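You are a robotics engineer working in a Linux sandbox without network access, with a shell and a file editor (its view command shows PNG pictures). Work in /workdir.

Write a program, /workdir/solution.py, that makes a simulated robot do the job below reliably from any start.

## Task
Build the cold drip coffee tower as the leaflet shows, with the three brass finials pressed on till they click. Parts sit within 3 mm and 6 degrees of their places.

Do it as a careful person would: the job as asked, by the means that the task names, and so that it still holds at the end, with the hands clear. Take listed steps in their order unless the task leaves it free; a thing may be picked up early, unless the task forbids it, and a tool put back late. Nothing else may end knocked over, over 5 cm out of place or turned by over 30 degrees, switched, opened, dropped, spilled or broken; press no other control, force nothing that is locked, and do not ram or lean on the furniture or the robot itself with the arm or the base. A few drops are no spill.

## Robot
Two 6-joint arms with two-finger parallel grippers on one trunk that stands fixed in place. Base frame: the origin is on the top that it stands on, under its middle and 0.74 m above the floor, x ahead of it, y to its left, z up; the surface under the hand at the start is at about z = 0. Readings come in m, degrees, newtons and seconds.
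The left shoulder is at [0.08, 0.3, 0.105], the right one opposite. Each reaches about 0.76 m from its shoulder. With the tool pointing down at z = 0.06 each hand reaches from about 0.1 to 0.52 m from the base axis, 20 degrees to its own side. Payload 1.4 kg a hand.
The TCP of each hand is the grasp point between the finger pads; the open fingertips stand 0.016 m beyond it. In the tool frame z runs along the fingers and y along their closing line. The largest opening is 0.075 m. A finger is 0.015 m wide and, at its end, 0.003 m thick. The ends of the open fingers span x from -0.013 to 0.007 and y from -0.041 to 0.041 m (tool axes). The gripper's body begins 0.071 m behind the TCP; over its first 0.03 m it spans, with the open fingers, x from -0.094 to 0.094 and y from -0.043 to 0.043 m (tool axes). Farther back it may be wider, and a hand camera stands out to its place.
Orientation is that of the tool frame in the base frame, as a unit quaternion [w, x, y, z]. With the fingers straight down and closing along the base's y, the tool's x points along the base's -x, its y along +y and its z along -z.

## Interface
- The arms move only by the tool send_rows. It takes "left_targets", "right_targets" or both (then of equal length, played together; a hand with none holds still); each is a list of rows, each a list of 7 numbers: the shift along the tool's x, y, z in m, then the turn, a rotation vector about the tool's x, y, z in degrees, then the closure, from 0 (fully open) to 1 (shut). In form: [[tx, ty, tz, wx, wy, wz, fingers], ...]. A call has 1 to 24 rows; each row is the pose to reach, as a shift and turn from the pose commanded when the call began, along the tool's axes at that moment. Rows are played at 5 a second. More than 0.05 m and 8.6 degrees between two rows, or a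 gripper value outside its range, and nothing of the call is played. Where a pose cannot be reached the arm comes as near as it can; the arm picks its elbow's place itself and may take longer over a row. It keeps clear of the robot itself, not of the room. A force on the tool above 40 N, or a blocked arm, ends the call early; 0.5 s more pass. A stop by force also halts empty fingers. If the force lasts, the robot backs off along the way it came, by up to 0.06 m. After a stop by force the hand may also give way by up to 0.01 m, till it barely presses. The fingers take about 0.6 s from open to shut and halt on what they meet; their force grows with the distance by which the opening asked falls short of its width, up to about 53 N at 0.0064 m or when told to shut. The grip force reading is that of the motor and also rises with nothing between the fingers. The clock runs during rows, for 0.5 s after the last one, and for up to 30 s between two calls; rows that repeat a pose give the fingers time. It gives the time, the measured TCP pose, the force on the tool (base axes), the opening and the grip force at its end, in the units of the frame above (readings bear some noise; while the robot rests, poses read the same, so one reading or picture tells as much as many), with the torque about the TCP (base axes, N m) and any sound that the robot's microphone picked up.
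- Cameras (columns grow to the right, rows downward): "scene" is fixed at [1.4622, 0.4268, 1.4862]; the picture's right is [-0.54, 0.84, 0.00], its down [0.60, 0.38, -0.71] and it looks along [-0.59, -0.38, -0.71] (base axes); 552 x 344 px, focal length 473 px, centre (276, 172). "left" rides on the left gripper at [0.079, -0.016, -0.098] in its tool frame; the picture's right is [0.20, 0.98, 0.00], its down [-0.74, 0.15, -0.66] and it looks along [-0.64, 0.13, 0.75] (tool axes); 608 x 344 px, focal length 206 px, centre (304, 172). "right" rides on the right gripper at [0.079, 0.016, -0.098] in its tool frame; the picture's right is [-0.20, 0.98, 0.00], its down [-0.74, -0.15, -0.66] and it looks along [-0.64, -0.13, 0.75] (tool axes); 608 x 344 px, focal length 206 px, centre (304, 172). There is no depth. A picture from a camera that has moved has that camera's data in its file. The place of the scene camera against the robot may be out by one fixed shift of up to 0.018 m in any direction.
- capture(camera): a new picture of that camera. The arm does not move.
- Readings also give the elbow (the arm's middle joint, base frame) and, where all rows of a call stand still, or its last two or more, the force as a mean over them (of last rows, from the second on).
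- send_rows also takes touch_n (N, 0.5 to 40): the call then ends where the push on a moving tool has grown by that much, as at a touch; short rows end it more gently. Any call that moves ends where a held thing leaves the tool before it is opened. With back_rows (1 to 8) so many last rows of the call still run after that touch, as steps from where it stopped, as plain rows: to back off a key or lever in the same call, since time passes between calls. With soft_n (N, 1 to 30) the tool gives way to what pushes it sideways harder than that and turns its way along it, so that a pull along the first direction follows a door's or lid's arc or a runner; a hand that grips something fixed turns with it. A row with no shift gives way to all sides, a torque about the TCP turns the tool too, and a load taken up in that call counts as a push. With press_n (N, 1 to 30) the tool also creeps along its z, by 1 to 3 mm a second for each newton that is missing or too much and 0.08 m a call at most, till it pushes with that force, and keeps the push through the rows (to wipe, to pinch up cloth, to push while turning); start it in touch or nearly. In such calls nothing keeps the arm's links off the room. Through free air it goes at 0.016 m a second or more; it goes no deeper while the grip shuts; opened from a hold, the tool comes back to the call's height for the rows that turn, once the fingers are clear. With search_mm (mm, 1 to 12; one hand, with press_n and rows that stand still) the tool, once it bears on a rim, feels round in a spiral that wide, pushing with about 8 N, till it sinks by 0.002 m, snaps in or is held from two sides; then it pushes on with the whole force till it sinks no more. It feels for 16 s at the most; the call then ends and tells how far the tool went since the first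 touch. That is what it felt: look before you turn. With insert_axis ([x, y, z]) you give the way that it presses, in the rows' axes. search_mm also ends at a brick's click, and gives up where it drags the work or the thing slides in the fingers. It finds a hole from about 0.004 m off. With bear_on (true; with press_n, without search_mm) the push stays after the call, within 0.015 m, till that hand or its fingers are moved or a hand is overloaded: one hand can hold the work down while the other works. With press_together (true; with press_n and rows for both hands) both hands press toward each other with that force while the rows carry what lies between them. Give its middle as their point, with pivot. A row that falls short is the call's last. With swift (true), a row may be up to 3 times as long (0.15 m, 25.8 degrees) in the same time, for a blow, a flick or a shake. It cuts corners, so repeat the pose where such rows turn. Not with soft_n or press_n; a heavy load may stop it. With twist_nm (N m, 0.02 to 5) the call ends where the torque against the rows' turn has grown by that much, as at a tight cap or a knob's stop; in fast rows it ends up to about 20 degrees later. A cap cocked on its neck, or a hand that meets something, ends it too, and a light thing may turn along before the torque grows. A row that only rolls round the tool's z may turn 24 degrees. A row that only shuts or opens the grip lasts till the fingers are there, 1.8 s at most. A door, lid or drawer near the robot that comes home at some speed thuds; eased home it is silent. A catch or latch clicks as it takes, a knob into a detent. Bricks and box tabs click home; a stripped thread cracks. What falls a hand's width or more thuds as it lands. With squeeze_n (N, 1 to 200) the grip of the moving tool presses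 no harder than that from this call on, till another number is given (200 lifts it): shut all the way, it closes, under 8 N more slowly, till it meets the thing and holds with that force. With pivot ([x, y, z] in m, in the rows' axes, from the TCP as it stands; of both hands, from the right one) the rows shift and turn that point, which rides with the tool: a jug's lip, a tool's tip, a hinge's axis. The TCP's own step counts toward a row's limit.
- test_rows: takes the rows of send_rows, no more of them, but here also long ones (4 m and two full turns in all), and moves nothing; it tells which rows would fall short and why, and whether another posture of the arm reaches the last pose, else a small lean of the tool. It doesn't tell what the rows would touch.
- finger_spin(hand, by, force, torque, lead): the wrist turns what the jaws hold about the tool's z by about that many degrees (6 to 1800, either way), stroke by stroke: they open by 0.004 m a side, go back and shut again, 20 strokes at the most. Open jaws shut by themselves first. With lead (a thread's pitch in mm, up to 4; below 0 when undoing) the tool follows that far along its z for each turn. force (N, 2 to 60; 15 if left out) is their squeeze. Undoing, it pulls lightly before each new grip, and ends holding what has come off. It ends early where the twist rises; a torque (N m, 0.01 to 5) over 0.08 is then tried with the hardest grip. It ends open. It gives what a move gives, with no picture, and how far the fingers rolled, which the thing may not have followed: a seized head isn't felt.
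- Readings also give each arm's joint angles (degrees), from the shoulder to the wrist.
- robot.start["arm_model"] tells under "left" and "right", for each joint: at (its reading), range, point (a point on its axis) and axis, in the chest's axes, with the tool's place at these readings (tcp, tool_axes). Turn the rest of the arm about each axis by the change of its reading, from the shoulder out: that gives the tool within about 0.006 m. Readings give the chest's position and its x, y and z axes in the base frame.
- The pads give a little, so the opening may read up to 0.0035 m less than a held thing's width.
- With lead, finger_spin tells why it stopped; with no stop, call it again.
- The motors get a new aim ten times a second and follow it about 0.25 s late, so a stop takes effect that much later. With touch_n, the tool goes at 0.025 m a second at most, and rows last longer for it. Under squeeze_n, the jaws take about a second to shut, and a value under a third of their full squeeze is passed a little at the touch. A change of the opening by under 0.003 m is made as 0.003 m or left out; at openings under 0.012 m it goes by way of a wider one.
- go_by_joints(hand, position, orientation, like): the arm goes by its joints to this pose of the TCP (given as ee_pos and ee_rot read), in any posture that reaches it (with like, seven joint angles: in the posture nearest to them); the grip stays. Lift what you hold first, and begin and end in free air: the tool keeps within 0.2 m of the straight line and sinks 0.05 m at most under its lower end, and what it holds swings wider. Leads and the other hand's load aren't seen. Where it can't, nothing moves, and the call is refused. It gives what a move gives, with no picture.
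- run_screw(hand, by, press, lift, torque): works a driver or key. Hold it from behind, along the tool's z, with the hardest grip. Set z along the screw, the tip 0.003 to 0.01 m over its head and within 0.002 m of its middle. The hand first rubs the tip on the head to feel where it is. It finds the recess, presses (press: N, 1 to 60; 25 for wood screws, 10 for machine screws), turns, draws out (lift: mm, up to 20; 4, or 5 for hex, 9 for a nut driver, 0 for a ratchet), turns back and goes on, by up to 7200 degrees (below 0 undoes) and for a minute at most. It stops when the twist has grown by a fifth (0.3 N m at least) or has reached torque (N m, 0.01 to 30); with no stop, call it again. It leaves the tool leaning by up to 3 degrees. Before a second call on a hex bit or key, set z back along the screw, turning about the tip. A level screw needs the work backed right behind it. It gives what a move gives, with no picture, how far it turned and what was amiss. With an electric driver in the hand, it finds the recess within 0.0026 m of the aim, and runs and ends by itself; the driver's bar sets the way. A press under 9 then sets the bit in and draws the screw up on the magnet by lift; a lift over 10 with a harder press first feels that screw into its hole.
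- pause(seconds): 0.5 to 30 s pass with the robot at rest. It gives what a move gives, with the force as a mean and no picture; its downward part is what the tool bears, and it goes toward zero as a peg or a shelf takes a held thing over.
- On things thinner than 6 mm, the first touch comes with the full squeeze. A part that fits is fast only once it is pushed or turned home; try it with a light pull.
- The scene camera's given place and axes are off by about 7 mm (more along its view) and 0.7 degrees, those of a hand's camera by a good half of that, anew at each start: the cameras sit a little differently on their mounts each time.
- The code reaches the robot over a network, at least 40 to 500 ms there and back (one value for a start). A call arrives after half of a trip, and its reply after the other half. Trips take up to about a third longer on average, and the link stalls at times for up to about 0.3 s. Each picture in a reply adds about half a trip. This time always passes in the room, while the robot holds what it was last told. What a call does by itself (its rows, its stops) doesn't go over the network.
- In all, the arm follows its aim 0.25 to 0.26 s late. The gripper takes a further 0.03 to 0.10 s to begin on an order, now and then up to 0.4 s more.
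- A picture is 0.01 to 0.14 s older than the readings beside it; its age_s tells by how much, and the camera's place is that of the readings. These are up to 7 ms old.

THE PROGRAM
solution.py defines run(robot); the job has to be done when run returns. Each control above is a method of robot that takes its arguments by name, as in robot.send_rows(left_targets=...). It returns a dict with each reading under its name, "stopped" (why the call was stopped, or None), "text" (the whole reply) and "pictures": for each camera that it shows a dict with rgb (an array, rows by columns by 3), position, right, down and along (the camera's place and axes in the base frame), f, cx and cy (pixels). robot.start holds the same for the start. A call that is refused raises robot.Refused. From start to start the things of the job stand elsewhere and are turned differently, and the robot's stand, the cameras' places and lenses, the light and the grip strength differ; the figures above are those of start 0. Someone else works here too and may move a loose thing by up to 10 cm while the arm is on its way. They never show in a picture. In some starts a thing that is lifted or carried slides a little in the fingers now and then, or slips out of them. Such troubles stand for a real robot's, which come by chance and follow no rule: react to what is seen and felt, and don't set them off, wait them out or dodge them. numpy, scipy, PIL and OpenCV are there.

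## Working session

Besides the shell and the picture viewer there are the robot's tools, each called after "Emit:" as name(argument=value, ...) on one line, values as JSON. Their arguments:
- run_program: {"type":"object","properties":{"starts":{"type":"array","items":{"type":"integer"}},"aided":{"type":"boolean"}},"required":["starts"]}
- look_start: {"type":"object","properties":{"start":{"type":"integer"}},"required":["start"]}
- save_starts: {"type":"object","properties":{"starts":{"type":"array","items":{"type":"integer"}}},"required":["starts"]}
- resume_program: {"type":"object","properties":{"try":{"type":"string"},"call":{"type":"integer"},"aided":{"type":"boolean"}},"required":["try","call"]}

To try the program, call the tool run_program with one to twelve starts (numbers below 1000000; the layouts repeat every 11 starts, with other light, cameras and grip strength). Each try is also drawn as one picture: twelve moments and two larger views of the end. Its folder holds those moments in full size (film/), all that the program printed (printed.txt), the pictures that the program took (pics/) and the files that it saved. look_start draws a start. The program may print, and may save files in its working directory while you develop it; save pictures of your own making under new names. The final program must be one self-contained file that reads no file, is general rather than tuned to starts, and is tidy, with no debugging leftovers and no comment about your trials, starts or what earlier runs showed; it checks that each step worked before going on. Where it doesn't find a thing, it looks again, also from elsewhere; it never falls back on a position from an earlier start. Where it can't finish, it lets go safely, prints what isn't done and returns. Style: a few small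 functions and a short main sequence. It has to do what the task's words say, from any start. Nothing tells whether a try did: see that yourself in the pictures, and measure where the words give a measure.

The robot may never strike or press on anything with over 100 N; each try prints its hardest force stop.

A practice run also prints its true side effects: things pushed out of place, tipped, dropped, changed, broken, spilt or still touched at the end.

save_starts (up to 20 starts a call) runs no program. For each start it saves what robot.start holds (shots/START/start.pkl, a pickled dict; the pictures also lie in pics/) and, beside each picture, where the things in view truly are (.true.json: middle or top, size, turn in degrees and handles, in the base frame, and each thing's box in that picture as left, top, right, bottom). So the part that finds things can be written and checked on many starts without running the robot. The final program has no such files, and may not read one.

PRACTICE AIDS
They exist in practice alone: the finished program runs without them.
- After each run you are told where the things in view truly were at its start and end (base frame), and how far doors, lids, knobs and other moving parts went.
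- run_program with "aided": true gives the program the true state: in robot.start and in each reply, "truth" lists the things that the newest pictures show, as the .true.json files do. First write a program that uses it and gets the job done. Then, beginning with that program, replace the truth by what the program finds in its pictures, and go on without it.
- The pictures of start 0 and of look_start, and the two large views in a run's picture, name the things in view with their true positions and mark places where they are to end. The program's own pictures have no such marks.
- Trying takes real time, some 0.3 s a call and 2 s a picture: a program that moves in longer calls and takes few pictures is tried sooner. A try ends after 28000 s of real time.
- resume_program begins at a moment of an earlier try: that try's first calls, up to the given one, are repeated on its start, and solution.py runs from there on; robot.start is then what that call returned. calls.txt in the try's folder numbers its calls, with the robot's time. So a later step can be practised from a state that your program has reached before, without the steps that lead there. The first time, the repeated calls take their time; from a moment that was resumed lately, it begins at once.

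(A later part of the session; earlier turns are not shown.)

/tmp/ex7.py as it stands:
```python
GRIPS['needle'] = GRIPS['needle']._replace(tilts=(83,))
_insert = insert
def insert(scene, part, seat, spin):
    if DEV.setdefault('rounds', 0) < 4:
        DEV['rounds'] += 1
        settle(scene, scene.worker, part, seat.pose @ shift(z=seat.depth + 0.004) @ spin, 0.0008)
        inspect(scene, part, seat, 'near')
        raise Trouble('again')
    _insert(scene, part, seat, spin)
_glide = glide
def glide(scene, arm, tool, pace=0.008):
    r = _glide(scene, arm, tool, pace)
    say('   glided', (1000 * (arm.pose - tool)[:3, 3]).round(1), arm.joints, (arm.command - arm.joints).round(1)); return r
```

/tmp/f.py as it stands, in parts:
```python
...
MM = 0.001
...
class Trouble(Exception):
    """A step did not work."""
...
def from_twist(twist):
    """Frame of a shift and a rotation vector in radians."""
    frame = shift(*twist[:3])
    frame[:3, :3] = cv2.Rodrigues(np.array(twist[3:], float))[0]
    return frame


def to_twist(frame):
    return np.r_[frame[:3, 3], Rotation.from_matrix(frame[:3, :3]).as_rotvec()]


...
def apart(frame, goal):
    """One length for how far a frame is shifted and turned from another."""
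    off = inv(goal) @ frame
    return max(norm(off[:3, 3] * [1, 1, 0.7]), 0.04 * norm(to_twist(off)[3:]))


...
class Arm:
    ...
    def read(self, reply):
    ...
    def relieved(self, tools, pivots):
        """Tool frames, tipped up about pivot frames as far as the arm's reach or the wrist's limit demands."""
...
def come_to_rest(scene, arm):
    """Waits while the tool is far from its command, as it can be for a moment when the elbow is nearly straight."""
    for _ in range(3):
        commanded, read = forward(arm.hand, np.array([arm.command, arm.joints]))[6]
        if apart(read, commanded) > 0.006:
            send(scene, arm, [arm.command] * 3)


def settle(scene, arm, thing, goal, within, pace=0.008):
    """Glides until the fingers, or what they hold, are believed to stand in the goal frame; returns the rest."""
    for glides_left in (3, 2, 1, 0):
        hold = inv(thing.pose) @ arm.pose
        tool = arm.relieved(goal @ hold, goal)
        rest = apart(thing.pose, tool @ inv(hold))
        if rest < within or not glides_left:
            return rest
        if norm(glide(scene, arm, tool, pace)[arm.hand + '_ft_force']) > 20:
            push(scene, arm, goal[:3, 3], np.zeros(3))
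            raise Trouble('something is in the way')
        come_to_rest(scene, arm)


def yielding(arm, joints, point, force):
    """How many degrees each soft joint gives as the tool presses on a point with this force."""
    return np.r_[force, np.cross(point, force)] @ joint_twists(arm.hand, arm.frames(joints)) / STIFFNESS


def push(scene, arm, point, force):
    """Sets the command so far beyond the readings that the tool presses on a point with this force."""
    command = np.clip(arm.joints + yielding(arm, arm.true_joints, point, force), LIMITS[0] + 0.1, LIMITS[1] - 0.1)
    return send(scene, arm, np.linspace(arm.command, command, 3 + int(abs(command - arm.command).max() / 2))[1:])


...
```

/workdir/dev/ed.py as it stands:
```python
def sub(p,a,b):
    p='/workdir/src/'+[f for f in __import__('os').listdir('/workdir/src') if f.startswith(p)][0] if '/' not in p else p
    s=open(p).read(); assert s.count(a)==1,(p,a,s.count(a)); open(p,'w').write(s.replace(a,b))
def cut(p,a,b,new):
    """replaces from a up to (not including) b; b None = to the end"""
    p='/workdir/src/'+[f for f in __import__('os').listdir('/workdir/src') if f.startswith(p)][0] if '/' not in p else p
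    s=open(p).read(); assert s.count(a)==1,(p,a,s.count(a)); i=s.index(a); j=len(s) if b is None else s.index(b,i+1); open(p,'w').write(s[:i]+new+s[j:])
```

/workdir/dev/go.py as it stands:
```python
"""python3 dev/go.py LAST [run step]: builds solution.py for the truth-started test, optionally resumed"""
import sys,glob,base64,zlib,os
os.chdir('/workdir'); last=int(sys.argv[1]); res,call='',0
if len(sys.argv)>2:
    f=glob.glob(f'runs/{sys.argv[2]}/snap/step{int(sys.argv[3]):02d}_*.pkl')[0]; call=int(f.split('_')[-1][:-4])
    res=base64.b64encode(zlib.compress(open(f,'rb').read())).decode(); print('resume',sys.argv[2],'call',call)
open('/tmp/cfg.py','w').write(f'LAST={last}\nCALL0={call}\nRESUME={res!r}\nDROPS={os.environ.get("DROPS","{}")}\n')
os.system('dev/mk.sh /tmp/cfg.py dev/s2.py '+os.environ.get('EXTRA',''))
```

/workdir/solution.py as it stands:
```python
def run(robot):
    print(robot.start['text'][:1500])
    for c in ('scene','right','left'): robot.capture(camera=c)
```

```bash
cd /workdir; cut -c1-200 runs/058_start100/say.txt | tail -n +12
```

```text
[898 1652s 12r] rise 27.8 1.0 [-1.5, 1.8, -2.3]
[899 1654s 13r]    glided [-0.3 -2.3 -0.5] [-88.3 -25.  149.3 -34.7  89.6  -1.7] [-0.2 -0.5 -0.4 -0.5 -0.4  0.3]
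[900 1654s 14r] lifted 0.0187 0.7 [ 1.1  0.2 -0.2  0.9  2.3 -9. ]
[906 1670s 25r] slide? [0.69 0.55 0.53 0.55 0.48 0.35 0.36 0.22] -7.2
[906 1670s 25r] TROUBLE needle the needle has slid in the fingers 
[907 1674s 27r]    glided [ 0.7 -2.3  5.6] [ 70.5 -16.4  29.9  78.3 163.4  22.4] [-1.2 -0.6  1.5 -0.8 -2.3  1.4]
[914 1697s 40r] hover [ nan 0.68 0.79 0.64] [  9.5 -12.8 124.9] 9.0 sd [1.2 2.9 0.8] lag [ 0.2  0.1 -0.2 -0.4  0.1 -0. ]
[915 1701s 42r]    glided [ 2.1 -1.7 -1.1] [-31.9 -18.6  41.9  77.5  33.7 -17.1] [ 0.5  0.3 -0.7 -0.2  0.2 -0.1]
[916 1702s 42r]    glided [-1.3  1.8  0.8] [-30.6 -17.9  39.6  79.   34.6 -17.4] [-0.2 -0.4  0.4 -0.9 -0.3  0.1]
[917 1704s 43r]    glided [-0.6  0.8 -0.5] [-32.2 -19.2  42.4  77.3  33.1 -17. ] [ 0.2  0.  -0.5 -0.4  0.4  0.1]
[919 1704s 45r] slide? [0.6  0.64 0.58 0.64 0.49 0.61 0.17 0.34] 1.6
[919 1704s 45r] near [ nan 0.67 0.8  0.68] [ -1.8   2.2 111.2] 0.9 sd [0.7 2.6 0.7] lag [ 0.2  0.  -0.5 -0.4  0.4  0.1]
[919 1704s 45r] TROUBLE needle again 
[920 1709s 47r]    glided [-1.5  0.4 -1.8] [-31.2 -11.   24.6  84.6  34.5 -16.5] [-0.1 -1.1  2.2 -2.5 -0.4 -0.2]
[927 1730s 62r] hover [ nan 0.68 0.85 0.83] [ -1.   -5.7 132.6] 9.8 sd [0.8 6.2 1.8] lag [-0.5 -0.7  0.7 -2.  -0.8 -0.9]
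[928 1738s 66r]    glided [2.1 3.2 1.5] [ 51.8 -17.7  41.   76.1 137.6  11.2] [ 0.1 -0.5  0.5 -1.1  0.4 -0. ]
[929 1739s 67r]    glided [-2.6 -5.   1.5] [ 53.  -17.7  39.5  78.4 140.   12.7] [-0.1 -0.9  1.5 -2.3 -0.4 -0.5]
[930 1740s 68r]    glided [1.3 4.2 1.7] [ 52.4 -17.6  40.7  76.4 137.9  11.7] [-0.  -1.2  2.  -1.8  0.4 -0.4]
[932 1740s 70r] slide? [0.62 0.5  0.53 0.49 0.44 0.63 0.19 0.23] 3.2
[932 1740s 70r] near [ nan 0.75 0.86 0.64] [ -9.2   0.8 112. ] 3.3 sd [0.5 2.1 0.6] lag [-0.  -1.2  2.  -1.8  0.4 -0.4]
[932 1740s 70r] TROUBLE needle again 
[933 1746s 73r]    glided [ 2.  -0.1 -3. ] [ 51.4 -10.2  25.   82.6 137.2  11. ] [ 1.  -1.3  2.3 -2.4  1.2  0.3]
[941 1769s 91r] hover [ nan 0.78 0.83 0.25] [-14.2 -10.2 128.6] 3.6 sd [4.3 4.2 1.5] lag [-1.  -0.4  0.8 -1.3 -1.  -0.3]
[942 1774s 93r]    glided [ 3.6 -5.5 -1.5] [-48.4 -16.2  42.1  84.   14.4 -29. ] [ 0.   0.3 -1.   0.2 -0.  -0.5]
[943 1775s 94r]    glided [-0.1  0.6  3.1] [-46.4 -14.6  37.3  86.2  16.  -28.8] [-0.5 -0.6  1.2 -0.5 -0.6 -0.8]
[944 1777s 95r]    glided [-0.5  0.2 -1.8] [-47.4 -16.6  41.7  84.8  14.9 -29.6] [-0.4  0.  -0.2 -0.1 -0.5 -0.3]
[946 1777s 98r] near [ nan 0.85 0.86 0.49] [ -2.1   9.6 106.1] 1.7 sd [0.4 3.1 0.7] lag [-0.4  0.  -0.2 -0.1 -0.5 -0.3]
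[946 1777s 98r] TROUBLE needle again 
[947 1780s 102r]    glided [1.3 1.1 0.5] [-45.3 -13.3  33.   82.6  16.8 -26.8] [-2.   1.2 -2.4  2.9 -2.  -2.6]
[954 1798s 114r] hover [ nan 0.73 0.91 0.76] [  0.7  -5.8 132.5] 6.9 sd [0.6 4.5 1.7] lag [-1.6 -0.1 -0.   0.3 -1.5 -1.3]
[955 1804s 119r]    glided [-1.9  0.  -2.8] [-51.1 -22.   47.3  78.6  16.6 -22.8] [ 0.4 -0.5  0.9 -2.7  0.1  1.5]
[956 1805s 119r]    glided [ 1.4 -0.   1.7] [-48.8 -23.3  50.   72.4  18.6 -17.1] [ 0.2  0.5 -1.1  0.6  0.1 -1.3]
[957 1807s 120r]    glided [-1.4  0.9 -2. ] [-49.7 -22.   47.3  77.7  17.7 -22.1] [ 0.6  0.5 -0.8 -1.2  0.7  0.6]
[959 1807s 122r] near [ nan 0.79 0.94 0.82] [  3.   3. 108.] 1.9 sd [0.7 4.1 2. ] lag [ 0.6  0.5 -0.8 -1.2  0.7  0.6]
[959 1807s 122r] TROUBLE needle again 
[960 1813s 125r]    glided [ 1.6 -1.1  1.5] [-48.3 -13.   29.   84.2  19.1 -20.5] [-0.  -0.1  0.3 -0.6  0.1 -0.2]
[968 1834s 139r] hover [ nan 0.74 0.91 0.75] [  6.5  -9.9 128.4] 3.2 sd [0.7 7.4 2.5] lag [ 1.2 -0.1 -0.3 -1.3  1.2  0.9]
[969 1841s 142r]    glided [-0.3  3.2  2.2] [ 58.6 -23.1  49.6  68.4 146.3   9.9] [-0.2 -0.5  0.7 -1.6 -0.  -0.4]
[970 1842s 143r]    glided [0.7 0.  0.1] [ 56.7 -23.9  51.1  67.4 144.9   8.4] [ 0.3 -0.1 -0.1 -0.7  0.4 -0.1]
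[971 1843s 143r]    glided [ 0.6  1.5 -0.1] [ 56.8 -22.3  48.4  70.  144.8   9.6] [ 0.9 -1.   1.4 -2.1  1.1 -0.8]
[973 1843s 145r] near [ nan 0.76 0.93 0.8 ] [ -1.7  -0.8 104.5] 1.9 sd [0.6 4.8 2.3] lag [ 0.9 -1.   1.4 -2.1  1.1 -0.8]
[977 1855s 153r] slide? [0.7  0.65 0.71 0.72 0.34 0.59 0.18 0.36] 2.4
[977 1855s 154r] near2 [ nan 0.68 0.93 0.88] [ -1.3  -0.6 108.5] 3.6 sd [1.6 1.5 0.5] lag [ 0.8 -0.9  1.3 -2.1  1.  -0.7]
[978 1860s 156r]    glided [-1.  -2.6 -3.2] [ 70.6 -26.3  55.7  68.5 161.5  13.7] [ 1.  -0.3  0.5 -2.4  1.3 -0.8]
[979 1861s 157r]    glided [0.9 3.1 4.1] [ 71.  -24.8  53.9  67.2 162.   12.8] [ 0.8 -0.5  0.7 -1.2  1.2 -0.1]
[980 1862s 158r]    glided [-1.5 -4.9 -3.5] [ 71.1 -26.2  55.5  69.4 162.7  14.7] [ 0.3  0.   0.1 -1.8  0.2 -1. ]
[982 1862s 160r] slide? [0.51 0.59 0.58 0.56 0.61 0.28 0.22 0.19] -5.0
[982 1862s 160r] near [ nan 0.79 0.89 0.6 ] [  8.3   5.3 105. ] 4.6 sd [1.9 1.9 0.6] lag [ 0.3  0.   0.1 -1.8  0.2 -1. ]
[986 1872s 167r] near2 [ nan 0.76 0.89 0.58] [  6.9   4.6 108. ] 4.1 sd [0.5 0.9 0.5] lag [ 0.6  0.   0.1 -1.2  0.5 -0.4]
[987 1877s 169r]    glided [2.3 3.5 0.4] [ 58.9 -21.7  47.5  71.8 147.2  12.3] [ 0.  -0.  -0.3 -0.5  0.2  0. ]
[988 1878s 170r]    glided [-0.8 -3.6  0.8] [ 58.1 -22.1  46.6  72.9 146.9  13.1] [ 0.6 -0.4  0.3 -0.9  0.1 -0. ]
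[989 1879s 171r]    glided [ 0.1  3.6 -2.4] [ 59.1 -22.8  48.8  71.5 146.3  12.4] [ 0.3  0.3 -0.9 -0.2  0.6  0.2]
[991 1879s 172r] near [ nan 0.71 0.92 0.82] [ -3.3  -2.2 104.8] 0.7 sd [0.6 1.2 0.5] lag [ 0.3  0.3 -0.9 -0.2  0.6  0.2]
[995 1889s 180r] slide? [0.62 0.67 0.72 0.67 0.57 0.69 0.16 0.33] 3.0
[995 1889s 180r] near2 [ nan 0.68 0.86 0.79] [ -1.6  -6.2 107.1] 3.9 sd [0.7 0.8 0.4] lag [ 0.3  0.3 -1.  -0.1  0.5  0.2]
[996 1895s 185r]    glided [ 0.5 -1.7  2.8] [ 68.8 -31.4  65.3  61.2 159.3  12.9] [ 0.1 -0.  -0.2 -0.2  0.1  0.2]
[998 1895s 188r] down [ nan 0.78 0.8  0.79] [-0.4  2.5 96. ] 1.6 sd [1.4 1.5 0.5] lag [ 0.1 -0.  -0.2 -0.2  0.1  0.2]
[999 1900s 196r]    glided [-0.5  0.9 -0.9] [ 68.3 -37.8  77.7  58.1 157.8  15.4] [-1.3 -0.1 -0.3 -0.7 -1.5 -0.7]
[1001 1900s 199r] down [0.62 0.75 1.   0.41] [ 0.3  0.3 59.7] 0.6 sd [0.4 0.3 0.5] lag [-1.3 -0.1 -0.3 -0.7 -1.5 -0.7]
[1002 1904s 207r]    glided [1.  0.5 0.9] [ 65.8 -43.1  87.6  53.4 154.8  15.1] [ 0.3 -0.5  0.1 -0.4  0.3  0.1]
[1004 1904s 210r] down [0.33 0.71 0.98 0.7 ] [-1.8  1.5 39.3] 1.8 sd [0.4 0.4 0.2] lag [ 0.3 -0.5  0.1 -0.4  0.3  0.1]
[1006 1908s 215r]    glided [ 0.9  0.4 -0.8] [ 64.8 -42.2  86.6  53.4 153.7  14. ] [ 0.9  0.1 -0.9  0.8  1.   1.1]
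[1010 1925s 230r]    glided [-0.8  1.2 -5.1] [ 65.  -24.   51.1  73.1 153.6  16.5] [-0.3  0.1 -0.3 -0.7 -0.1 -0.5]
[1011 1926s 231r]    glided [ 1.1 -0.   2.9] [ 64.8 -24.2  51.3  69.8 154.1  12.7] [-1.3  0.3 -0.9  0.6 -1.6  1.3]
[1012 1927s 231r]    glided [-0.8  1.8 -4.7] [ 63.5 -23.1  49.2  74.3 151.7  17.3] [-0.9 -0.4  0.6 -2.1 -0.8 -1.4]
[1014 1927s 233r] near [ nan 0.65 0.69 0.71] [ -5.3  -6.2 106. ] 2.0 sd [0.7 1.1 0.5] lag [-0.9 -0.4  0.6 -2.1 -0.8 -1.4]
[1018 1937s 241r] near2 [ nan 0.65 0.89 0.73] [ -2.8  -4.7 105.3] 1.9 sd [0.6 0.7 0.4] lag [-1.  -0.4  0.6 -2.1 -0.9 -1.2]
[1019 1941s 242r]    glided [1.6 1.  2.8] [ 63.3 -23.9  51.1  69.9 151.8  12.7] [-0.1 -0.4  0.3 -0.3 -0.1  0. ]
[1020 1942s 243r]    glided [-0.3 -1.  -2.9] [ 63.2 -23.7  50.5  72.7 151.5  14.4] [ 0.8 -0.1 -0.  -0.9  0.8 -0.1]
[1021 1943s 244r]    glided [0.6 0.1 1.4] [ 64.1 -23.9  50.9  70.8 152.7  13.5] [ 0.8  0.1 -0.4 -0.2  0.6  0.4]
[1023 1943s 246r] near [ nan 0.74 0.93 0.67] [  0.6  -0.8 109. ] 0.4 sd [0.9 1.  0.5] lag [ 0.8  0.1 -0.4 -0.2  0.6  0.4]
[1027 1954s 253r] near2 [ nan 0.72 0.88 0.68] [ -0.   -0.4 109.3] 0.8 sd [0.4 0.5 0.3] lag [ 0.8  0.1 -0.4 -0.2  0.6  0.4]
[1028 1956s 253r]    glided [-0.6  1.2 -2.6] [ 64.1 -22.5  48.6  74.3 151.9  15.4] [ 1.6 -0.4  0.7 -1.6  2.2 -0.5]
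[1029 1957s 254r]    glided [ 0.5 -0.8  0.1] [ 64.8 -23.1  49.9  72.4 153.9  14.2] [ 1.7 -0.7  0.9 -1.6  1.8 -0.4]
[1030 1958s 254r]    glided [-0.9 -1.2  2.5] [ 66.2 -23.5  49.9  71.9 154.9  14. ] [ 0.5 -0.4  0.3 -0.7  0.2  0.3]
[1032 1958s 256r] slide? [0.65 0.62 0.65 0.6  0.37 0.42 0.35 0.34] -1.0
[1032 1958s 256r] near [ nan 0.7  0.87 0.73] [ -0.4  -0.5 110.2] 1.5 sd [0.8 0.9 0.6] lag [ 0.5 -0.4  0.3 -0.7  0.2  0.3]
[1033 1962s 258r]    glided [ 1.4  1.8 -0.1] [ 62.2 -27.7  59.1  67.7 150.7  14. ] [ 1.3 -0.2  0.   0.1  1.5  0.8]
[1035 1962s 259r] down [ nan 0.68 0.81 0.76] [-1.8 -2.  91.9] 0.4 sd [0.8 0.9 0.5] lag [ 1.3 -0.2  0.   0.1  1.5  0.8]
[1036 1966s 265r]    glided [-0.8  0.5 -0.6] [ 65.1 -36.   74.8  61.2 153.8  15.3] [-0.1 -0.1 -0.1 -0.5  0.2 -0.2]
[1038 1966s 268r] down [0.32 0.7  0.78 0.64] [-1.8 -1.6 64.1] 0.9 sd [0.7 0.8 0.5] lag [-0.1 -0.1 -0.1 -0.5  0.2 -0.2]
[1039 1971s 277r]    glided [-0.5  1.8 -2.6] [ 64.7 -42.1  86.8  57.1 153.1  16.6] [-0.5 -0.3  0.1 -1.3  0.2 -1.3]
[1041 1971s 281r] down [0.74 0.65 0.76 0.68] [-0.1 -0.2 33.9] 0.9 sd [0.3 0.2 0.2] lag [-0.5 -0.3  0.1 -1.3  0.2 -1.3]
[1042 1976s 291r]    glided [0.8 1.2 1.4] [ 66.8 -48.2  98.   52.7 154.7  18.3] [ 0.8 -0.1  0.2  0.4  1.6 -1.1]
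[1044 1976s 295r] down [0.63 0.48 0.79 0.82] [-2.9  0.6  6.5] 2.2 sd [0.4 0.3 0.2] lag [ 0.8 -0.1  0.2  0.4  1.6 -1.1]
[1046 1981s 302r]    glided [ 0.3  0.9 -6.5] [ 65.7 -47.2  96.8  53.8 153.4  18. ] [ 1.  -0.1 -0.5 -0.1  1.2  0.2]
[1047 1982s 303r]    glided [-0.9 -0.7  0.9] [ 67.6 -47.   95.2  54.  155.6  19. ] [-1.  -0.8  0.4 -1.9 -1.1 -0.9]
[1049 1993s 318r]    glided [ 2.6  3.5 -6.8] [ 62.1 -23.6  51.2  72.9 150.4  14.3] [ 0.7  0.6 -1.3  0.2  0.7  0.4]
[1050 1994s 319r]    glided [ 0.6  0.6 -1.2] [ 63.5 -22.3  47.6  75.  152.2  15.8] [ 1.2  0.1 -0.8 -0.4  0.9  0.1]
[1051 1996s 319r]    glided [-0.7 -2.2  1.5] [ 63.5 -22.8  47.4  74.3 152.   14.9] [ 1.6 -0.1  0.1 -0.6  1.3  0.3]
[1053 1996s 321r] slide? [0.67 0.66 0.69 0.64 0.67 0.43 0.34 0.32] -0.8
[1053 1996s 321r] near [ nan 0.79 0.84 0.73] [  3.3  -2.5 110.1] 1.3 sd [0.9 1.  0.6] lag [ 1.6 -0.1  0.1 -0.6  1.3  0.3]
[1057 2006s 327r] near2 [ nan 0.69 0.8  0.63] [  2.3  -2.9 110.3] 1.2 sd [0.6 0.9 0.4] lag [ 1.7 -0.1  0.1 -0.6  1.6  0.3]
[1058 2009s 328r]    glided [ 2.2  5.  -1.4] [ 60.9 -22.   48.2  73.6 149.2  14. ] [ 2.3 -0.3 -0.1 -0.3  2.7  0.4]
[1059 2010s 329r]    glided [-2.2 -6.4 -1.1] [ 62.7 -22.6  47.3  75.7 152.5  15.5] [ 1.5 -0.6  0.7 -1.9  0.9 -0.7]
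[1060 2011s 329r]    glided [2.6 8.4 0.8] [ 62.1 -22.7  49.6  71.3 149.7  12.8] [ 1.  -0.4 -0.6  0.3  1.5  0.4]
[1060 2011s 329r] resting 6.2 [ 1.  -0.4 -0.6  0.3  1.5  0.4]
[1063 2012s 332r] slide? [0.63 0.66 0.68 0.67 0.49 0.62 0.17 0.32] 0.6
[1063 2012s 332r] near [ nan 0.74 0.8  0.78] [ -2.5   1.6 111.7] 0.4 sd [1.  1.7 0.4] lag [ 0.6 -0.4  0.   0.   0.7  0.3]
[1067 2023s 338r] slide? [0.6  0.62 0.6  0.61 0.49 0.56 0.29 0.17] -0.2
[1067 2023s 338r] near2 [ nan 0.62 0.76 0.8 ] [ -2.3  -1.5 111. ] 0.2 sd [0.6 0.9 0.5] lag [ 0.5 -0.5  0.1 -0.2  0.5  0.2]
[1068 2025s 339r]    glided [-3.2 -9.1 -2.9] [ 61.3 -23.6  49.2  74.4 151.7  14.9] [ 1.6 -0.4  0.9 -2.1  1.2 -0.3]
[1069 2027s 340r]    glided [ 2.4 10.   1.3] [ 62.6 -23.1  51.   69.9 150.6  13. ] [ 1.6 -0.1 -0.2 -0.1  2.7  0.6]
[1070 2028s 340r]    glided [-2.4 -6.3  1.8] [ 64.3 -22.4  47.4  75.1 155.3  16.9] [-0.4 -0.9  2.1 -2.7 -0.5 -2. ]
[1072 2028s 342r] slide? [0.68 0.69 0.7  0.61 0.67 0.56 0.25 0.15] 0.2
[1072 2028s 342r] near [ nan 0.75 0.76 0.72] [  5.8  -3.1 110.2] 1.1 sd [0.7 1.2 0.6] lag [-0.4 -0.9  2.1 -2.7 -0.5 -2. ]
[1076 2038s 348r] near2 [ nan 0.79 0.87 0.64] [ 10.1  -1.  108.1] 0.7 sd [0.7 0.9 0.4] lag [-0.3 -0.7  1.2 -2.4 -0.4 -1. ]
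[1077 2042s 350r]    glided [-0.3  1.9 -2.8] [ 67.3 -26.7  58.2  72.8 157.5  20.3] [-0.  -0.8  1.3 -3.5  0.4 -1.8]
[1079 2042s 354r] down [ nan 0.74 0.83 0.62] [ 2.9 -2.  93.2] 1.3 sd [1.  1.1 0.4] lag [-0.  -0.8  1.3 -3.5  0.4 -1.8]
[1080 2047s 362r]    glided [ 0.9  1.3 -0.6] [ 65.1 -35.2  75.1  62.5 155.2  17.5] [-0.4  0.1 -0.3 -0.9 -0.1 -0.3]
[1082 2047s 365r] down [0.82 0.69 0.77 0.73] [-0.7  2.4 62.5] 0.8 sd [0.4 0.3 0.3] lag [-0.4  0.1 -0.3 -0.9 -0.1 -0.3]
[1083 2052s 374r]    glided [-0.9  0.8 -2.4] [ 66.4 -40.4  84.8  62.8 155.9  22.2] [-0.9 -0.7  0.5 -3.2 -0.4 -2.2]
[1085 2052s 377r] down [0.53 0.67 0.49 0.67] [ 1.2  1.  34.3] 1.6 sd [0.3 0.2 0.2] lag [-0.9 -0.7  0.5 -3.2 -0.4 -2.2]
[1086 2057s 388r]    glided [0.9 1.9 2.8] [ 62.4 -47.3  96.7  54.2 151.   19. ] [-0.3 -0.2 -0.   0.4  0.2 -0.4]
[1088 2057s 392r] down [0.56 0.4  0.39 0.78] [-1.7  1.8  2.9] 1.7 sd [0.5 0.3 0.3] lag [-0.3 -0.2 -0.   0.4  0.2 -0.4]
[1090 2063s 397r]    glided [ 0.  -1.1 -2.4] [ 61.1 -40.   83.3  60.5 150.1  18.3] [ 0.4 -0.3  0.3 -0.2  0.5 -0.1]
[1092 2063s 399r] after [0.75 0.75 0.92 0.77] [-0.3 -0.4  0.8] 0.5 sd [0.3 0.2 0.3] lag [ 0.4 -0.3  0.3 -0.2  0.5 -0.1]
```

```bash
cd /workdir; cat > /tmp/e.py <<'EOF'
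exec(open('/workdir/dev/ed.py').read())
cut('p6',"def settle(","def yielding(",'''def settle(scene, arm, thing, goal, within, pace=0.008):
    """Glides until the fingers, or what they hold, are believed to stand in the goal frame; returns the rest.

    After a glide that has overshot, the next is shortened in proportion.
    """
    last = np.zeros(3)
    for glides_left in (3, 2, 1, 0):
        hold = inv(thing.pose) @ arm.pose
        aim = arm.relieved(goal @ hold, goal) @ inv(hold)
        rest, step = apart(thing.pose, aim), (aim - thing.pose)[:3, 3]
        if rest < within or not glides_left:
            return rest
        share = 1 / np.clip(1 - step @ last / (last @ last + MM ** 2), 1, 2.5)
        last, tool = share * step, thing.pose @ from_twist(share * to_twist(inv(thing.pose) @ aim)) @ hold
        if norm(glide(scene, arm, tool, pace)[arm.hand + '_ft_force']) > 20:
            push(scene, arm, goal[:3, 3], np.zeros(3))
            raise Trouble('something is in the way')
        come_to_rest(scene, arm)


''')
EOF
python3 /tmp/e.py; python3 dev/final.py /tmp/f.py
cat >> /tmp/ex7.py <<'EOF'
_settle = settle
def settle(*a):
    rest = _settle(*a); say('  settled', round(rest * 1000, 1)); return rest
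EOF
EXTRA=/tmp/ex7.py python3 dev/go.py 20 049_start100 19
```

```text
unused top set()
unused attrs set() set()
2014 lines; over 130: [] over 120: 0
resume 049_start100 call 884
```

Emit:
resume_program(try="049_start100", call=884)

```text
start 100: the program ran to its end; ended at 2031 s after 215 calls; force stops 0; side effects: none; picture: runs/059_start100/film.png
truly, at the start (base frame, m): tower base middle [0.219, -0.272, 0.012], turned 81.0 degrees; drip dish middle [0.428, -0.171, 0.008], turned 99.0 degrees; small carafe middle [0.303, -0.104, 0.044], turned 74.0 degrees; white funnel middle [0.204, -0.096, 0.012], turned 115.0 degrees; pale post middle [0.241, -0.617, 0.091], turned 99.0 degrees; dark post middle [0.249, -0.667, 0.091], turned 99.0 degrees; pale post middle [0.191, -0.625, 0.091], turned 99.0 degrees; dark post middle [0.199, -0.675, 0.091], turned 99.0 degrees; pale post middle [0.142, -0.633, 0.091], turned 99.0 degrees; dark post middle [0.15, -0.683, 0.091], turned 99.0 degrees; tower shelf middle [0.403, -0.516, 0.006], turned 101.0 degrees; tower shelf middle [0.165, -0.475, 0.006], turned 93.0 degrees; coffee cylinder middle [0.436, 0.003, 0.048], turned 103.0 degrees; steel filter middle [0.335, 0.007, 0.031], turned 76.0 degrees; red spreader middle [0.189, 0.018, 0.01], turned 89.0 degrees; water globe middle [0.397, 0.11, 0.049], turned 104.0 degrees
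truly, at the end (base frame, m): tower base middle [0.254, -0.258, 0.012], turned 59.0 degrees; drip dish middle [0.269, -0.266, 0.027], turned 90.0 degrees; small carafe middle [0.268, -0.267, 0.066], turned 44.0 degrees; pale post middle [0.211, -0.232, 0.093], turned 166.0 degrees; dark post middle [0.267, -0.335, 0.23], turned -106.0 degrees; pale post middle [0.329, -0.235, 0.093], turned 164.0 degrees; dark post middle [0.329, -0.235, 0.23], turned -121.0 degrees; pale post middle [0.267, -0.335, 0.093], turned -105.0 degrees; dark post middle [0.211, -0.231, 0.23], turned -92.0 degrees; tower shelf middle [0.268, -0.284, 0.282], turned 178.0 degrees; tower shelf middle [0.254, -0.258, 0.155], turned 58.0 degrees; coffee cylinder middle [0.269, -0.268, 0.189], turned 71.0 degrees; steel filter middle [0.27, -0.267, 0.196], turned 46.0 degrees; red spreader middle [0.269, -0.268, 0.239], turned 29.0 degrees; water globe middle [0.269, -0.267, 0.321], turned 59.0 degrees; globe lid middle [0.268, -0.268, 0.372], turned -3.0 degrees
needle: again
needle: again
needle: again
needle: again
undone []
cpu 60 real 404
```

```bash
cd /workdir; cut -c1-160 runs/059_start100/say.txt | grep -v slide
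```

```text
[884 0s 0r] STEP needle
[886 1631s 4r] choose needle [83.      1.1958  0.2841] [ 0.1177 -0.6913  0.0039] 3
[890 1640s 9r] pick [nan 0.8] [  1.5   1.   40.7   8.3 -11.4  -0.4]
[891 1642s 9r]    glided [-0.9 -0.3  0.6] [-87.1 -22.3 151.  -39.3  91.   -3.7] [-0.3  0.1 -0.1  0.1 -0.2  0.2]
[891 1642s 9r]   settled 1.1
[892 1643s 10r]    glided [-2.3  0.3 -0.2] [-87.4 -18.9 154.1 -45.1  90.9  -3.6] [ 0.4  0.4  0.2 -0.7  0.4  0.1]
[892 1643s 10r]   settled 2.4
[893 1643s 11r] pick [ nan 0.91] [ 1.6 -0.9 14.7 -0.1  4.4  2.7]
[893 1643s 11r]   settled 4.9
[894 1645s 11r]    glided [ 1.   0.3 -0.7] [-86.8 -15.7 156.2 -50.4  91.4  -3.6] [ 0.4  0.4  0.2 -0.7  0.6 -0.2]
[895 1646s 12r]    glided [ 0.6  0.4 -0.1] [-86.5 -15.8 156.2 -50.4  92.1  -4. ] [ 0.   0.5  0.1 -0.9  0.1  0. ]
[895 1646s 12r]   settled 0.7
[896 1647s 12r] closed 0.0187 [ 0.3 -0.5 -0.1 -1.2 -5.7 -3.2]
[897 1649s 14r]    glided [-0.3  0.3  0.1] [-88.6 -16.  157.9 -53.3  89.7  -1.9] [ 0.1  0.7  0.2 -1.1 -0.   0.3]
[897 1649s 14r]   settled 0.5
[898 1652s 15r]    glided [ 1.1  2.  -7.8] [-88.3 -22.6 153.  -40.7  89.9  -1.9] [-0.1  0.3 -0.7 -1.  -0.2  0.3]
[898 1652s 15r] rise 27.1 1.3 [-0.4, -0.5, -3.2]
[899 1654s 16r]    glided [-1.1 -2.2  0.1] [-88.5 -24.8 149.2 -34.8  89.8  -1.9] [ 0.1 -0.3 -0.4 -0.6 -0.   0.3]
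[900 1654s 17r] lifted 0.0187 0.74 [ 0.5  0.2 -0.3 -0.5  1.1  4.5]
[905 1668s 31r] hover [ nan 0.52 0.82 0.64] [  7.3   4.8 133.5] 13.1 sd [0.5 2.4 1. ] lag [ 1.3  0.4 -0.3 -0.8  1.1 -0. ]
[906 1674s 34r]    glided [3.2 6.6 0.2] [ 58.9 -16.   37.9  84.4 148.3  21.9] [ 2.1 -0.3  0.4  0.1  3.   1.1]
[907 1675s 36r]    glided [-2.  -6.8 -1.8] [ 60.9 -18.2  40.   85.4 152.   23.3] [ 1.4  0.8 -1.   0.   1.3  0.8]
[908 1676s 37r]    glided [2.9 5.9 1.7] [ 60.3 -15.6  36.7  86.3 150.8  23.5] [ 1.4 -0.9  1.1 -1.   1.4  0.3]
[908 1676s 37r]   settled 2.3
[910 1676s 40r] near [ nan 0.59 0.74 0.7 ] [  0.    1.6 107.9] 4.6 sd [0.3 2.3 1.2] lag [ 1.4 -0.9  1.1 -1.   1.4  0.3]
[910 1676s 40r] TROUBLE needle again 
[911 1680s 42r]    glided [-0.4  0.5 -1. ] [ 61.8 -14.4  32.2  83.9 152.5  23.4] [-0.   0.2 -1.4  0.1 -0.2  0.4]
[917 1696s 54r] hover [ nan 0.53 0.84 0.86] [ -1.1  -5.2 132. ] 13.2 sd [1.3 3.2 0.7] lag [-2.8 -1.2  2.1 -3.4 -3.1 -1.7]
[919 1705s 60r]    glided [ 4.2  4.7 -0.7] [ 46.9 -13.6  33.5  82.7 133.7  10.7] [ 0.2  0.1 -0.1 -0.8  0.3 -0. ]
[920 1707s 62r]    glided [-0.1 -0.1  0.2] [ 49.9 -13.1  32.   84.8 138.   12.7] [ 0.   0.1 -0.3 -0.7  0.  -0. ]
[920 1707s 62r]   settled 0.4
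[922 1707s 65r] near [ nan 0.59 0.91 0.48] [ -3.7   1.7 111.5] 3.5 sd [0.9 3.2 0.7] lag [ 0.   0.1 -0.3 -0.7  0.  -0. ]
[922 1707s 65r] TROUBLE needle again 
[923 1711s 67r]    glided [-3.1 -4.4  6.4] [ 51.9 -11.2  25.1  82.6 140.5  12.5] [-1.9  0.6 -0.3  0.2 -2.4  0.2]
[930 1729s 80r] hover [ nan 0.61 0.85 0.75] [  3.5   4.9 136.2] 13.9 sd [0.6 6.  1.9] lag [-1.1  0.  -0.5 -1.  -1.3 -0.4]
[931 1734s 84r]    glided [ 0.9  4.5 -1. ] [ 58.1 -17.5  39.1  85.3 147.2  22. ] [ 0.4 -0.4  0.5 -0.9  1.2 -0.1]
[932 1735s 86r]    glided [-0.6 -2.2  2.8] [ 60.9 -17.1  37.7  86.9 151.8  23.3] [-0.8 -1.8  2.9 -3.  -0.6 -1.1]
[933 1736s 86r]    glided [ 0.5 -0.2  0.4] [ 60.4 -19.3  41.9  83.3 151.   21.5] [-1.2 -0.4  0.3 -0.6 -1.3 -0.1]
[933 1736s 86r]   settled 2.4
[935 1736s 89r] near [ nan 0.57 0.86 0.62] [  1.1   4.4 109.1] 6.4 sd [0.4 4.7 1.9] lag [-1.2 -0.4  0.3 -0.6 -1.3 -0.1]
[935 1736s 89r] TROUBLE needle again 
[936 1740s 91r]    glided [ 0.5 -1.7 -1.4] [ 58.8 -14.4  30.8  85.6 149.8  20.9] [ 0.3 -1.5  2.3 -2.3 -0.   0.5]
[943 1757s 105r] hover [ nan 0.64 0.81 0.84] [ -0.6 -11.9 128.2] 10.3 sd [1.  3.  0.8] lag [-0.8 -0.4  0.3 -0.5 -0.9  0.3]
[944 1763s 110r]    glided [ 1.3  4.1 -2.4] [ 47.7 -17.9  41.2  77.9 135.2  11.5] [ 1.6 -0.2  0.3 -0.5  2.5 -0.2]
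[945 1765s 111r]    glided [ 0.2 -2.  -0.8] [ 49.8 -17.9  41.1  78.4 139.2  10.8] [ 1.7 -0.7  0.4 -0.9  2.  -0.1]
[946 1766s 112r]    glided [-0.4 -0.   2.8] [ 50.4 -18.4  41.5  77.1 139.3  10.6] [ 1.2 -0.3  0.  -0.2  1.4  0.2]
[946 1766s 112r]   settled 2.1
[948 1766s 115r] near [ nan 0.76 0.83 0.32] [ -2.4   2.9 109.2] 0.5 sd [2.3 3.7 0.7] lag [ 1.2 -0.3  0.  -0.2  1.4  0.2]
[948 1766s 115r] TROUBLE needle again 
[949 1772s 117r]    glided [-2.  -2.8  0.7] [ 50.8 -10.9  25.1  83.6 139.9  10.4] [ 0.9 -0.9  1.8 -1.5  0.8  0.4]
[956 1794s 134r] hover [ nan 0.74 0.89 0.22] [  3.6  -9.8 124.7] 10.4 sd [4.2 4.8 1.4] lag [ 1.2 -0.9  1.3 -2.   0.9  0.4]
[957 1798s 136r]    glided [ 7.1 -4.1 -1.9] [-31.3 -10.9  31.3  84.2  31.3 -23.5] [-0.2 -0.7  0.9 -0.9 -1.2  0.1]
[958 1799s 137r]    glided [-4.3  4.1  1.5] [-32.3 -12.   31.1  85.1  29.1 -23.6] [-0.5 -0.5  0.9 -1.  -1.1 -0.2]
[959 1800s 138r]    glided [ 1.1 -0.7 -1.1] [-33.4 -12.5  33.2  84.1  28.  -23.7] [ 0.3  0.7 -1.3  0.1  0.  -0.3]
[959 1800s 138r]   settled 1.7
[961 1800s 140r] near [ nan 0.68 0.91 0.21] [ -1.5   2.3 110.3] 0.5 sd [3.6 4.1 1. ] lag [ 0.3  0.7 -1.3  0.1  0.  -0.3]
[965 1810s 148r] near2 [ nan 0.7  0.86 0.54] [-11.5   2.2 111.9] 2.5 sd [2.2 1.5 0.7] lag [ 0.3  0.6 -1.2  0.1  0.  -0.3]
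[966 1815s 151r]    glided [-7.   6.2 -0.9] [-45.6 -15.8  38.4  87.6  18.2 -30.9] [ 0.  -0.1  0.4 -2.   0.1  0.5]
[967 1817s 152r]    glided [ 6.3 -6.3 -0.5] [-45.3 -15.1  39.8  84.   18.6 -29.1] [-0.3  0.2 -0.1 -0.8 -0.6 -0.1]
[968 1818s 153r]    glided [-7.4  6.5  1.8] [-46.4 -15.8  39.1  85.9  17.1 -30.2] [ 0.6  0.2 -0.  -1.6  0.6  0.5]
[968 1818s 153r]   settled 4.3
[970 1818s 156r] near [ nan 0.41 0.84 0.58] [ -4.7  -1.7 109.8] 1.0 sd [2.4 2.  1. ] lag [ 0.6  0.2 -0.  -1.6  0.6  0.5]
[974 1828s 164r] near2 [ nan 0.5  0.8  0.63] [  0.3  17.1 110.8] 6.6 sd [0.7 1.7 0.5] lag [ 0.7 -0.3  0.8 -1.6  0.4  0.4]
[975 1832s 166r]    glided [ 3.1 -1.6  0.2] [-38.5 -23.6  44.6  81.7  25.5 -37.5] [-2.4  0.4 -1.8  3.  -2.6 -2.2]
[976 1834s 167r]    glided [-3.2  3.2  0.4] [-41.7 -22.5  41.3  86.6  22.2 -40.4] [-2.7  1.1 -2.   1.3 -2.8 -2. ]
[977 1836s 168r]    glided [ 2.  -1.6  3. ] [-39.1 -23.   42.7  82.7  25.  -38.2] [-5.4  1.8 -3.3  4.8 -5.5 -4.2]
[977 1836s 168r]   settled 4.6
[979 1836s 170r] near [ nan 0.56 0.81 0.78] [  3.7   6.2 112.8] 18.3 sd [1.2 2.  0.4] lag [-5.4  1.8 -3.3  4.8 -5.5 -4.2]
[982 1840s 175r] near2 [ nan 0.6  0.82 0.71] [  5.7   2.1 111.7] 17.4 sd [0.6 1.5 0.4] lag [-5.4  1.8 -3.2  4.1 -5.5 -3.9]
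[983 1845s 178r]    glided [-1.3 -0.7 10.5] [-47.5 -22.7  44.9  87.7  16.1 -45.1] [-0.   0.5 -0.1  0.2 -0.1  1.7]
[985 1845s 182r] down [ nan 0.5  0.76 0.75] [  6.4   0.9 102.4] 15.0 sd [0.7 1.8 0.4] lag [-0.   0.5 -0.1  0.2 -0.1  1.7]
[987 1849s 184r]    glided [-0.6 -1.  -0.3] [-46.2 -21.1  41.5  88.   17.7 -43.6] [-1.1 -0.1  0.2 -0.1 -1.4 -1. ]
[987 1849s 184r]   settled 1.6
[990 1861s 191r]    glided [ 3.8 -3.5 -0. ] [-40.9 -19.   40.9  83.8  21.8 -35.5] [-1.7  0.9 -2.7  3.1 -1.9 -2.4]
[991 1862s 191r]    glided [-2.5  1.9  0.4] [-40.8 -18.5  38.3  86.7  21.7 -36.6] [-1.9  0.6 -1.4  1.2 -2.3 -1.8]
[992 1863s 192r]    glided [-0.7  1.3 -0.1] [-41.3 -19.8  41.2  84.4  20.8 -35.8] [-1.6  1.4 -3.   2.3 -1.5 -1.8]
[992 1863s 192r]   settled 1.7
[994 1863s 194r] near [ nan 0.79 0.8  0.54] [  4.3   2.5 108.8] 12.2 sd [1.8 1.  0.9] lag [-1.6  1.4 -3.   2.3 -1.5 -1.8]
[997 1870s 200r] near2 [ nan 0.68 0.87 0.44] [  5.    2.3 109.9] 12.7 sd [0.5 1.5 1.1] lag [-1.6  1.2 -2.5  2.3 -1.7 -1.8]
[998 1873s 202r]    glided [-3.8  3.7  0.8] [-44.4 -18.7  39.1  88.   17.2 -36.3] [-0.3  1.  -0.8 -0.1 -0.2 -0.5]
[999 1874s 202r]    glided [ 1.9 -1.3  2. ] [-43.4 -17.8  38.4  87.   18.3 -35.4] [-0.4 -0.5  0.9 -0.9 -0.1 -0.6]
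[1000 1876s 203r]    glided [ 2.6 -2.8 -2.8] [-43.2 -19.5  42.5  84.7  19.1 -35.4] [-0.3 -0.1 -0.9 -0.  -0.2 -0.3]
[1000 1876s 203r]   settled 3.7
[1002 1876s 205r] near [ nan 0.65 0.84 0.51] [  2.    3.4 104.7] 9.8 sd [0.4 1.9 1. ] lag [-0.3 -0.1 -0.9 -0.  -0.2 -0.3]
[1006 1888s 214r] near2 [ nan 0.67 0.86 0.56] [  6.8   4.5 107.8] 11.3 sd [0.6 0.6 0.4] lag [-0.3 -0.1 -0.3 -0.  -0.2 -0.4]
[1007 1891s 215r]    glided [-1.2  0.9  0.6] [-43.3 -19.2  40.6  85.6  18.6 -33.5] [-0.   0.3 -0.4  0.2 -0.4 -0.5]
[1008 1892s 216r]    glided [ 3.1 -1.4 -3. ] [-42.3 -19.8  43.4  83.5  19.2 -32.7] [-0.8  1.  -2.6  2.2 -0.9 -1.7]
[1009 1894s 216r]    glided [-2.3  2.8  1.6] [-41.6 -19.3  40.9  84.6  20.1 -32.6] [-2.1  0.9 -1.9  2.4 -2.3 -2.5]
[1009 1894s 216r]   settled 2.9
[1011 1894s 218r] near [ nan 0.77 0.88 0.79] [  0.3   0.6 109.3] 10.0 sd [0.8 0.6 0.5] lag [-2.1  0.9 -1.9  2.4 -2.3 -2.5]
[1012 1897s 222r]    glided [-2.7  2.4 -0.3] [-46.4 -21.6  47.7  88.3  15.2 -39.6] [-0.6  0.1 -0.3 -0.4 -1.2 -0.2]
[1014 1897s 226r] down [ nan 0.69 0.77 0.68] [-0.2  1.3 94.2] 8.8 sd [1.2 0.9 0.5] lag [-0.6  0.1 -0.3 -0.4 -1.2 -0.2]
[1015 1902s 234r]    glided [-1.5  3.6 13.8] [-47.3 -25.4  58.3  84.   13.2 -41.9] [ 0.7 -0.1  2.1  0.9  1.9  1.7]
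[1017 1902s 238r] down [ nan 0.66 0.26 0.54] [ 0.   6.  75.8] 8.0 sd [1.3 1.  0.6] lag [ 0.7 -0.1  2.1  0.9  1.9  1.7]
[1019 1907s 246r]    glided [ 1.7 -1.6 -3.8] [-47.  -24.2  56.1  84.6  13.1 -40.6] [ 0.   0.5 -0.6  0.8  0.2 -0.8]
[1020 1908s 248r]    glided [-1.1  0.4 -2.4] [-47.5 -24.4  55.3  85.4  13.  -41.2] [ 0.4 -0.1 -0.3 -1.2  0.2 -0.2]
[1021 1909s 250r]    glided [-0.7  0.1 -1.2] [-47.3 -23.9  54.4  85.9  13.1 -42.1] [ 0.7 -0.8  1.2 -3.4  0.2  1.3]
[1021 1909s 250r]   settled 2.1
[1022 1911s 252r]    glided [0.5 1.  4.9] [-46.5 -24.9  47.1  82.1  15.2 -40.2] [-0.1  0.3 -0.6  1.1 -0.1 -1.5]
[1023 1913s 253r]    glided [-0.7  1.3 -1. ] [-46.9 -24.2  46.2  85.6  15.1 -42.2] [-0.6  0.5 -1.   1.2 -0.4 -1.7]
[1024 1914s 254r]    glided [ 0.3 -0.1 -0.7] [-47.2 -23.9  46.   86.1  15.  -42.9] [-0.7  0.7 -1.5  1.4 -0.4 -1.7]
[1024 1914s 254r]   settled 0.7
[1026 1914s 257r] near [ nan 0.73 0.73 0.77] [  6.1   2.2 108.6] 18.0 sd [2.1 1.6 0.5] lag [-0.7  0.7 -1.5  1.4 -0.4 -1.7]
[1029 1920s 262r] near2 [ nan 0.69 0.72 0.78] [  8.   -2.  109.8] 18.2 sd [0.4 1.1 0.4] lag [-0.9  0.9 -1.7  1.9 -0.8 -1.8]
[1030 1924s 263r]    glided [-0.1  0.5 -1.6] [-43.1 -19.7  42.3  85.8  18.7 -34.9] [-1.7  0.7 -1.4  1.7 -1.7 -1.7]
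[1031 1925s 264r]    glided [ 0.8 -1.9 -1. ] [-44.7 -19.3  41.9  86.6  17.4 -36.4] [-1.1  0.2 -0.5  0.3 -1.6 -0.8]
[1032 1926s 264r]    glided [-0.5  0.5  0.8] [-44.6 -19.5  41.8  85.9  17.1 -35.3] [-0.5 -0.1  0.1 -0.1 -0.9 -0.7]
[1032 1926s 264r]   settled 1.4
[1034 1926s 267r] near [ nan 0.62 0.67 0.64] [  3.    1.4 109.1] 10.1 sd [0.3 1.4 0.3] lag [-0.5 -0.1  0.1 -0.1 -0.9 -0.7]
[1037 1931s 272r] near2 [ nan 0.7  0.88 0.75] [  3.1   1.3 108.6] 10.1 sd [0.5 1.3 0.4] lag [-0.5 -0.1  0.1 -0.1 -0.9 -0.7]
[1038 1934s 273r]    glided [ 0.2  0.4 -0.2] [-44.6 -20.   42.4  85.1  17.6 -33.5] [-1.  -0.1 -0.2  0.4 -1.  -0.9]
[1039 1935s 274r]    glided [-0.3 -0.1 -0. ] [-45.1 -19.3  41.1  86.4  17.4 -34.3] [-0.8 -0.3  0.4 -0.3 -0.8 -0.7]
[1040 1936s 275r]    glided [-0.8  2.1 -0.5] [-43.7 -21.4  44.7  82.2  18.5 -32.1] [-1.8  1.1 -2.1  2.7 -1.8 -2.4]
[1040 1936s 275r]   settled 2.2
[1042 1936s 278r] near [ nan 0.65 0.85 0.8 ] [  0.6   1.3 108.2] 9.6 sd [0.5 1.6 0.4] lag [-1.8  1.1 -2.1  2.7 -1.8 -2.4]
[1045 1940s 282r] near2 [ nan 0.62 0.9  0.76] [  0.3   0.6 108.3] 9.5 sd [0.4 1.5 0.4] lag [-1.9  0.9 -1.8  2.3 -2.  -2.3]
[1046 1944s 285r]    glided [-1.2  0.7  0.8] [-48.2 -22.6  48.7  87.7  14.4 -39.7] [-0.9 -0.  -0.1  0.2 -1.1 -1.3]
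[1048 1944s 287r] down [ nan 0.55 0.85 0.7 ] [ 0.6  0.8 95.4] 9.0 sd [0.5 1.8 0.4] lag [-0.9 -0.  -0.1  0.2 -1.1 -1.3]
[1049 1950s 293r]    glided [-1.7  4.3 13.6] [-48.7 -29.5  62.2  79.9  13.2 -42.3] [-0.6  1.5  0.1  5.8  0.8 -2.1]
[1051 1950s 296r] down [ nan 0.61 0.25 0.41] [ 4.8  7.2 78.8] 12.7 sd [0.7 2.2 0.6] lag [-0.6  1.5  0.1  5.8  0.8 -2.1]
[1053 1955s 303r]    glided [ 0.9 -2.  -2.8] [-48.2 -28.3  59.5  80.9  13.5 -41.2] [-0.3  0.4 -0.2  0.2  0.1 -0.7]
[1054 1956s 305r]    glided [ 0.5 -0.1 -1.2] [-46.6 -29.8  61.3  76.5  14.9 -37.5] [-1.2  0.4 -0.6  1.3 -1.  -2.4]
[1054 1956s 305r]   settled 1.6
[1055 1960s 311r]    glided [ 0.2 -2.3 -2.3] [-46.3 -19.8  41.7  88.   16.7 -37.9] [ 0.3  0.1  0.1 -0.9 -0.   0.1]
[1056 1961s 311r]    glided [ 0.4 -0.3  0.1] [-45.7 -21.1  43.9  84.6  16.5 -35.5] [ 1.2  0.4 -1.  -0.2  1.1  0.1]
[1057 1963s 312r]    glided [ 1.6 -1.1 -0.1] [-43.7 -20.1  42.3  85.   18.7 -34.7] [ 0.   0.4 -1.1  0.6 -0.2 -0.6]
[1057 1963s 312r]   settled 1.4
[1059 1963s 314r] near [ nan 0.61 0.4  0.77] [  2.7   1.5 107.6] 9.9 sd [0.6 1.8 0.4] lag [ 0.   0.4 -1.1  0.6 -0.2 -0.6]
[1062 1967s 319r] near2 [ nan 0.57 0.78 0.7 ] [  1.6  -1.3 106.8] 9.9 sd [0.3 1.4 0.4] lag [ 0.3  0.4 -0.8 -0.3  0.  -0.2]
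[1063 1971s 321r]    glided [ 1.8 -0.5  0.3] [-42.9 -19.9  42.7  84.   18.4 -33.5] [-0.1  0.7 -1.9  1.  -0.2 -0.7]
[1064 1972s 321r]    glided [ 0.5  0.1 -0.2] [-42.1 -20.4  43.1  83.2  19.8 -32.4] [-1.5  1.5 -3.3  3.3 -1.6 -2.5]
[1064 1972s 321r]   settled 0.7
[1066 1972s 324r] near [ nan 0.62 0.82 0.8 ] [  0.3   0.1 107.6] 9.0 sd [0.3 1.5 0.3] lag [-1.5  1.5 -3.3  3.3 -1.6 -2.5]
[1069 1976s 330r] near2 [ nan 0.66 0.92 0.73] [ -0.1  -0.9 107.5] 9.0 sd [0.3 1.3 0.4] lag [-1.5  1.4 -3.   2.9 -1.6 -2.4]
[1070 1980s 332r]    glided [ 0.1 -0.7 -0.3] [-42.9 -17.6  38.9  87.3  18.9 -34.1] [-1.7  0.1 -0.9  0.6 -2.1 -1.3]
[1071 1981s 332r]    glided [-1.7  1.5  0. ] [-43.2 -19.   41.   85.5  18.4 -33.2] [-1.7  0.2 -0.8  0.3 -2.  -0.9]
[1072 1982s 333r]    glided [0.6 0.4 2.5] [-42.3 -18.4  40.2  84.6  19.1 -32.3] [-2.5  0.2 -0.5  1.2 -2.6 -1.6]
[1072 1982s 333r]   settled 2.3
[1074 1982s 336r] near [ nan 0.63 0.87 0.67] [  0.7   0.7 110. ] 8.6 sd [0.4 1.4 0.4] lag [-2.5  0.2 -0.5  1.2 -2.6 -1.6]
[1077 1986s 340r] near2 [ nan 0.63 0.8  0.89] [  0.4   0.7 109.8] 8.8 sd [0.5 1.2 0.4] lag [-2.2  0.9 -1.6  1.6 -2.3 -1.7]
[1078 1990s 344r]    glided [-1.5  0.7  1.1] [-45.5 -20.3  47.3  86.4  15.9 -35.1] [-1.   0.6 -1.   1.  -1.1 -0.9]
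[1080 1990s 349r] down [ nan 0.65 0.79 0.72] [-0.1  0.4 94.4] 4.8 sd [0.6 1.5 0.3] lag [-1.   0.6 -1.   1.  -1.1 -0.9]
[1081 1996s 361r]    glided [-1.3  0.9  0.5] [-45.  -25.4  61.4  82.4  16.9 -35.5] [-0.7  0.8 -1.   1.2 -1.  -1.5]
[1083 1996s 364r] down [0.88 0.64 0.9  0.36] [-0.6  0.1 66.5] 1.6 sd [0.4 0.3 0.4] lag [-0.7  0.8 -1.   1.2 -1.  -1.5]
[1084 2001s 374r]    glided [ 2.  -5.2 -2.8] [-51.  -32.4  76.2  83.1  13.1 -46.2] [-1.3  0.9 -1.2  4.1 -1.  -4.2]
[1086 2001s 378r] down [0.44 0.43 0.31 0.64] [ 2.  -1.8 35.2] 2.6 sd [0.4 0.5 0.3] lag [-1.3  0.9 -1.2  4.1 -1.  -4.2]
[1087 2007s 388r]    glided [-0.3 -1.5 -0.6] [-51.3 -35.9  87.8  82.9  12.  -52.7] [-0.  -0.1  0.   0.3  0.1  0.2]
[1089 2007s 392r] down [0.77 0.61 0.27 0.81] [ 2.5 -2.4  0.9] 0.8 sd [0.4 0.4 0.3] lag [-0.  -0.1  0.   0.3  0.1  0.2]
[1091 2013s 397r]    glided [-0.  -0.4 -4.3] [-49.9 -30.8  75.4  84.4  13.3 -46.6] [-0.7  0.9 -1.1  2.7 -0.5 -3. ]
[1092 2014s 397r]    glided [ 0.4 -2.8 -3. ] [-51.  -29.9  74.1  86.8  12.5 -50.6] [-0.4  0.6 -1.   1.1 -0.4 -1.1]
[1093 2015s 397r]    glided [-0.5  0.1  0.6] [-50.4 -30.5  74.1  84.6  12.3 -47.9] [-0.4  0.7 -1.   1.7 -0.2 -1.5]
[1093 2015s 397r]   settled 0.7
[1095 2015s 399r] after [0.72 0.74 0.45 0.86] [ 1.1 -0.2  0.4] 0.8 sd [0.3 0.3 0.3] lag [-0.4  0.7 -1.   1.7 -0.2 -1.5]
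```

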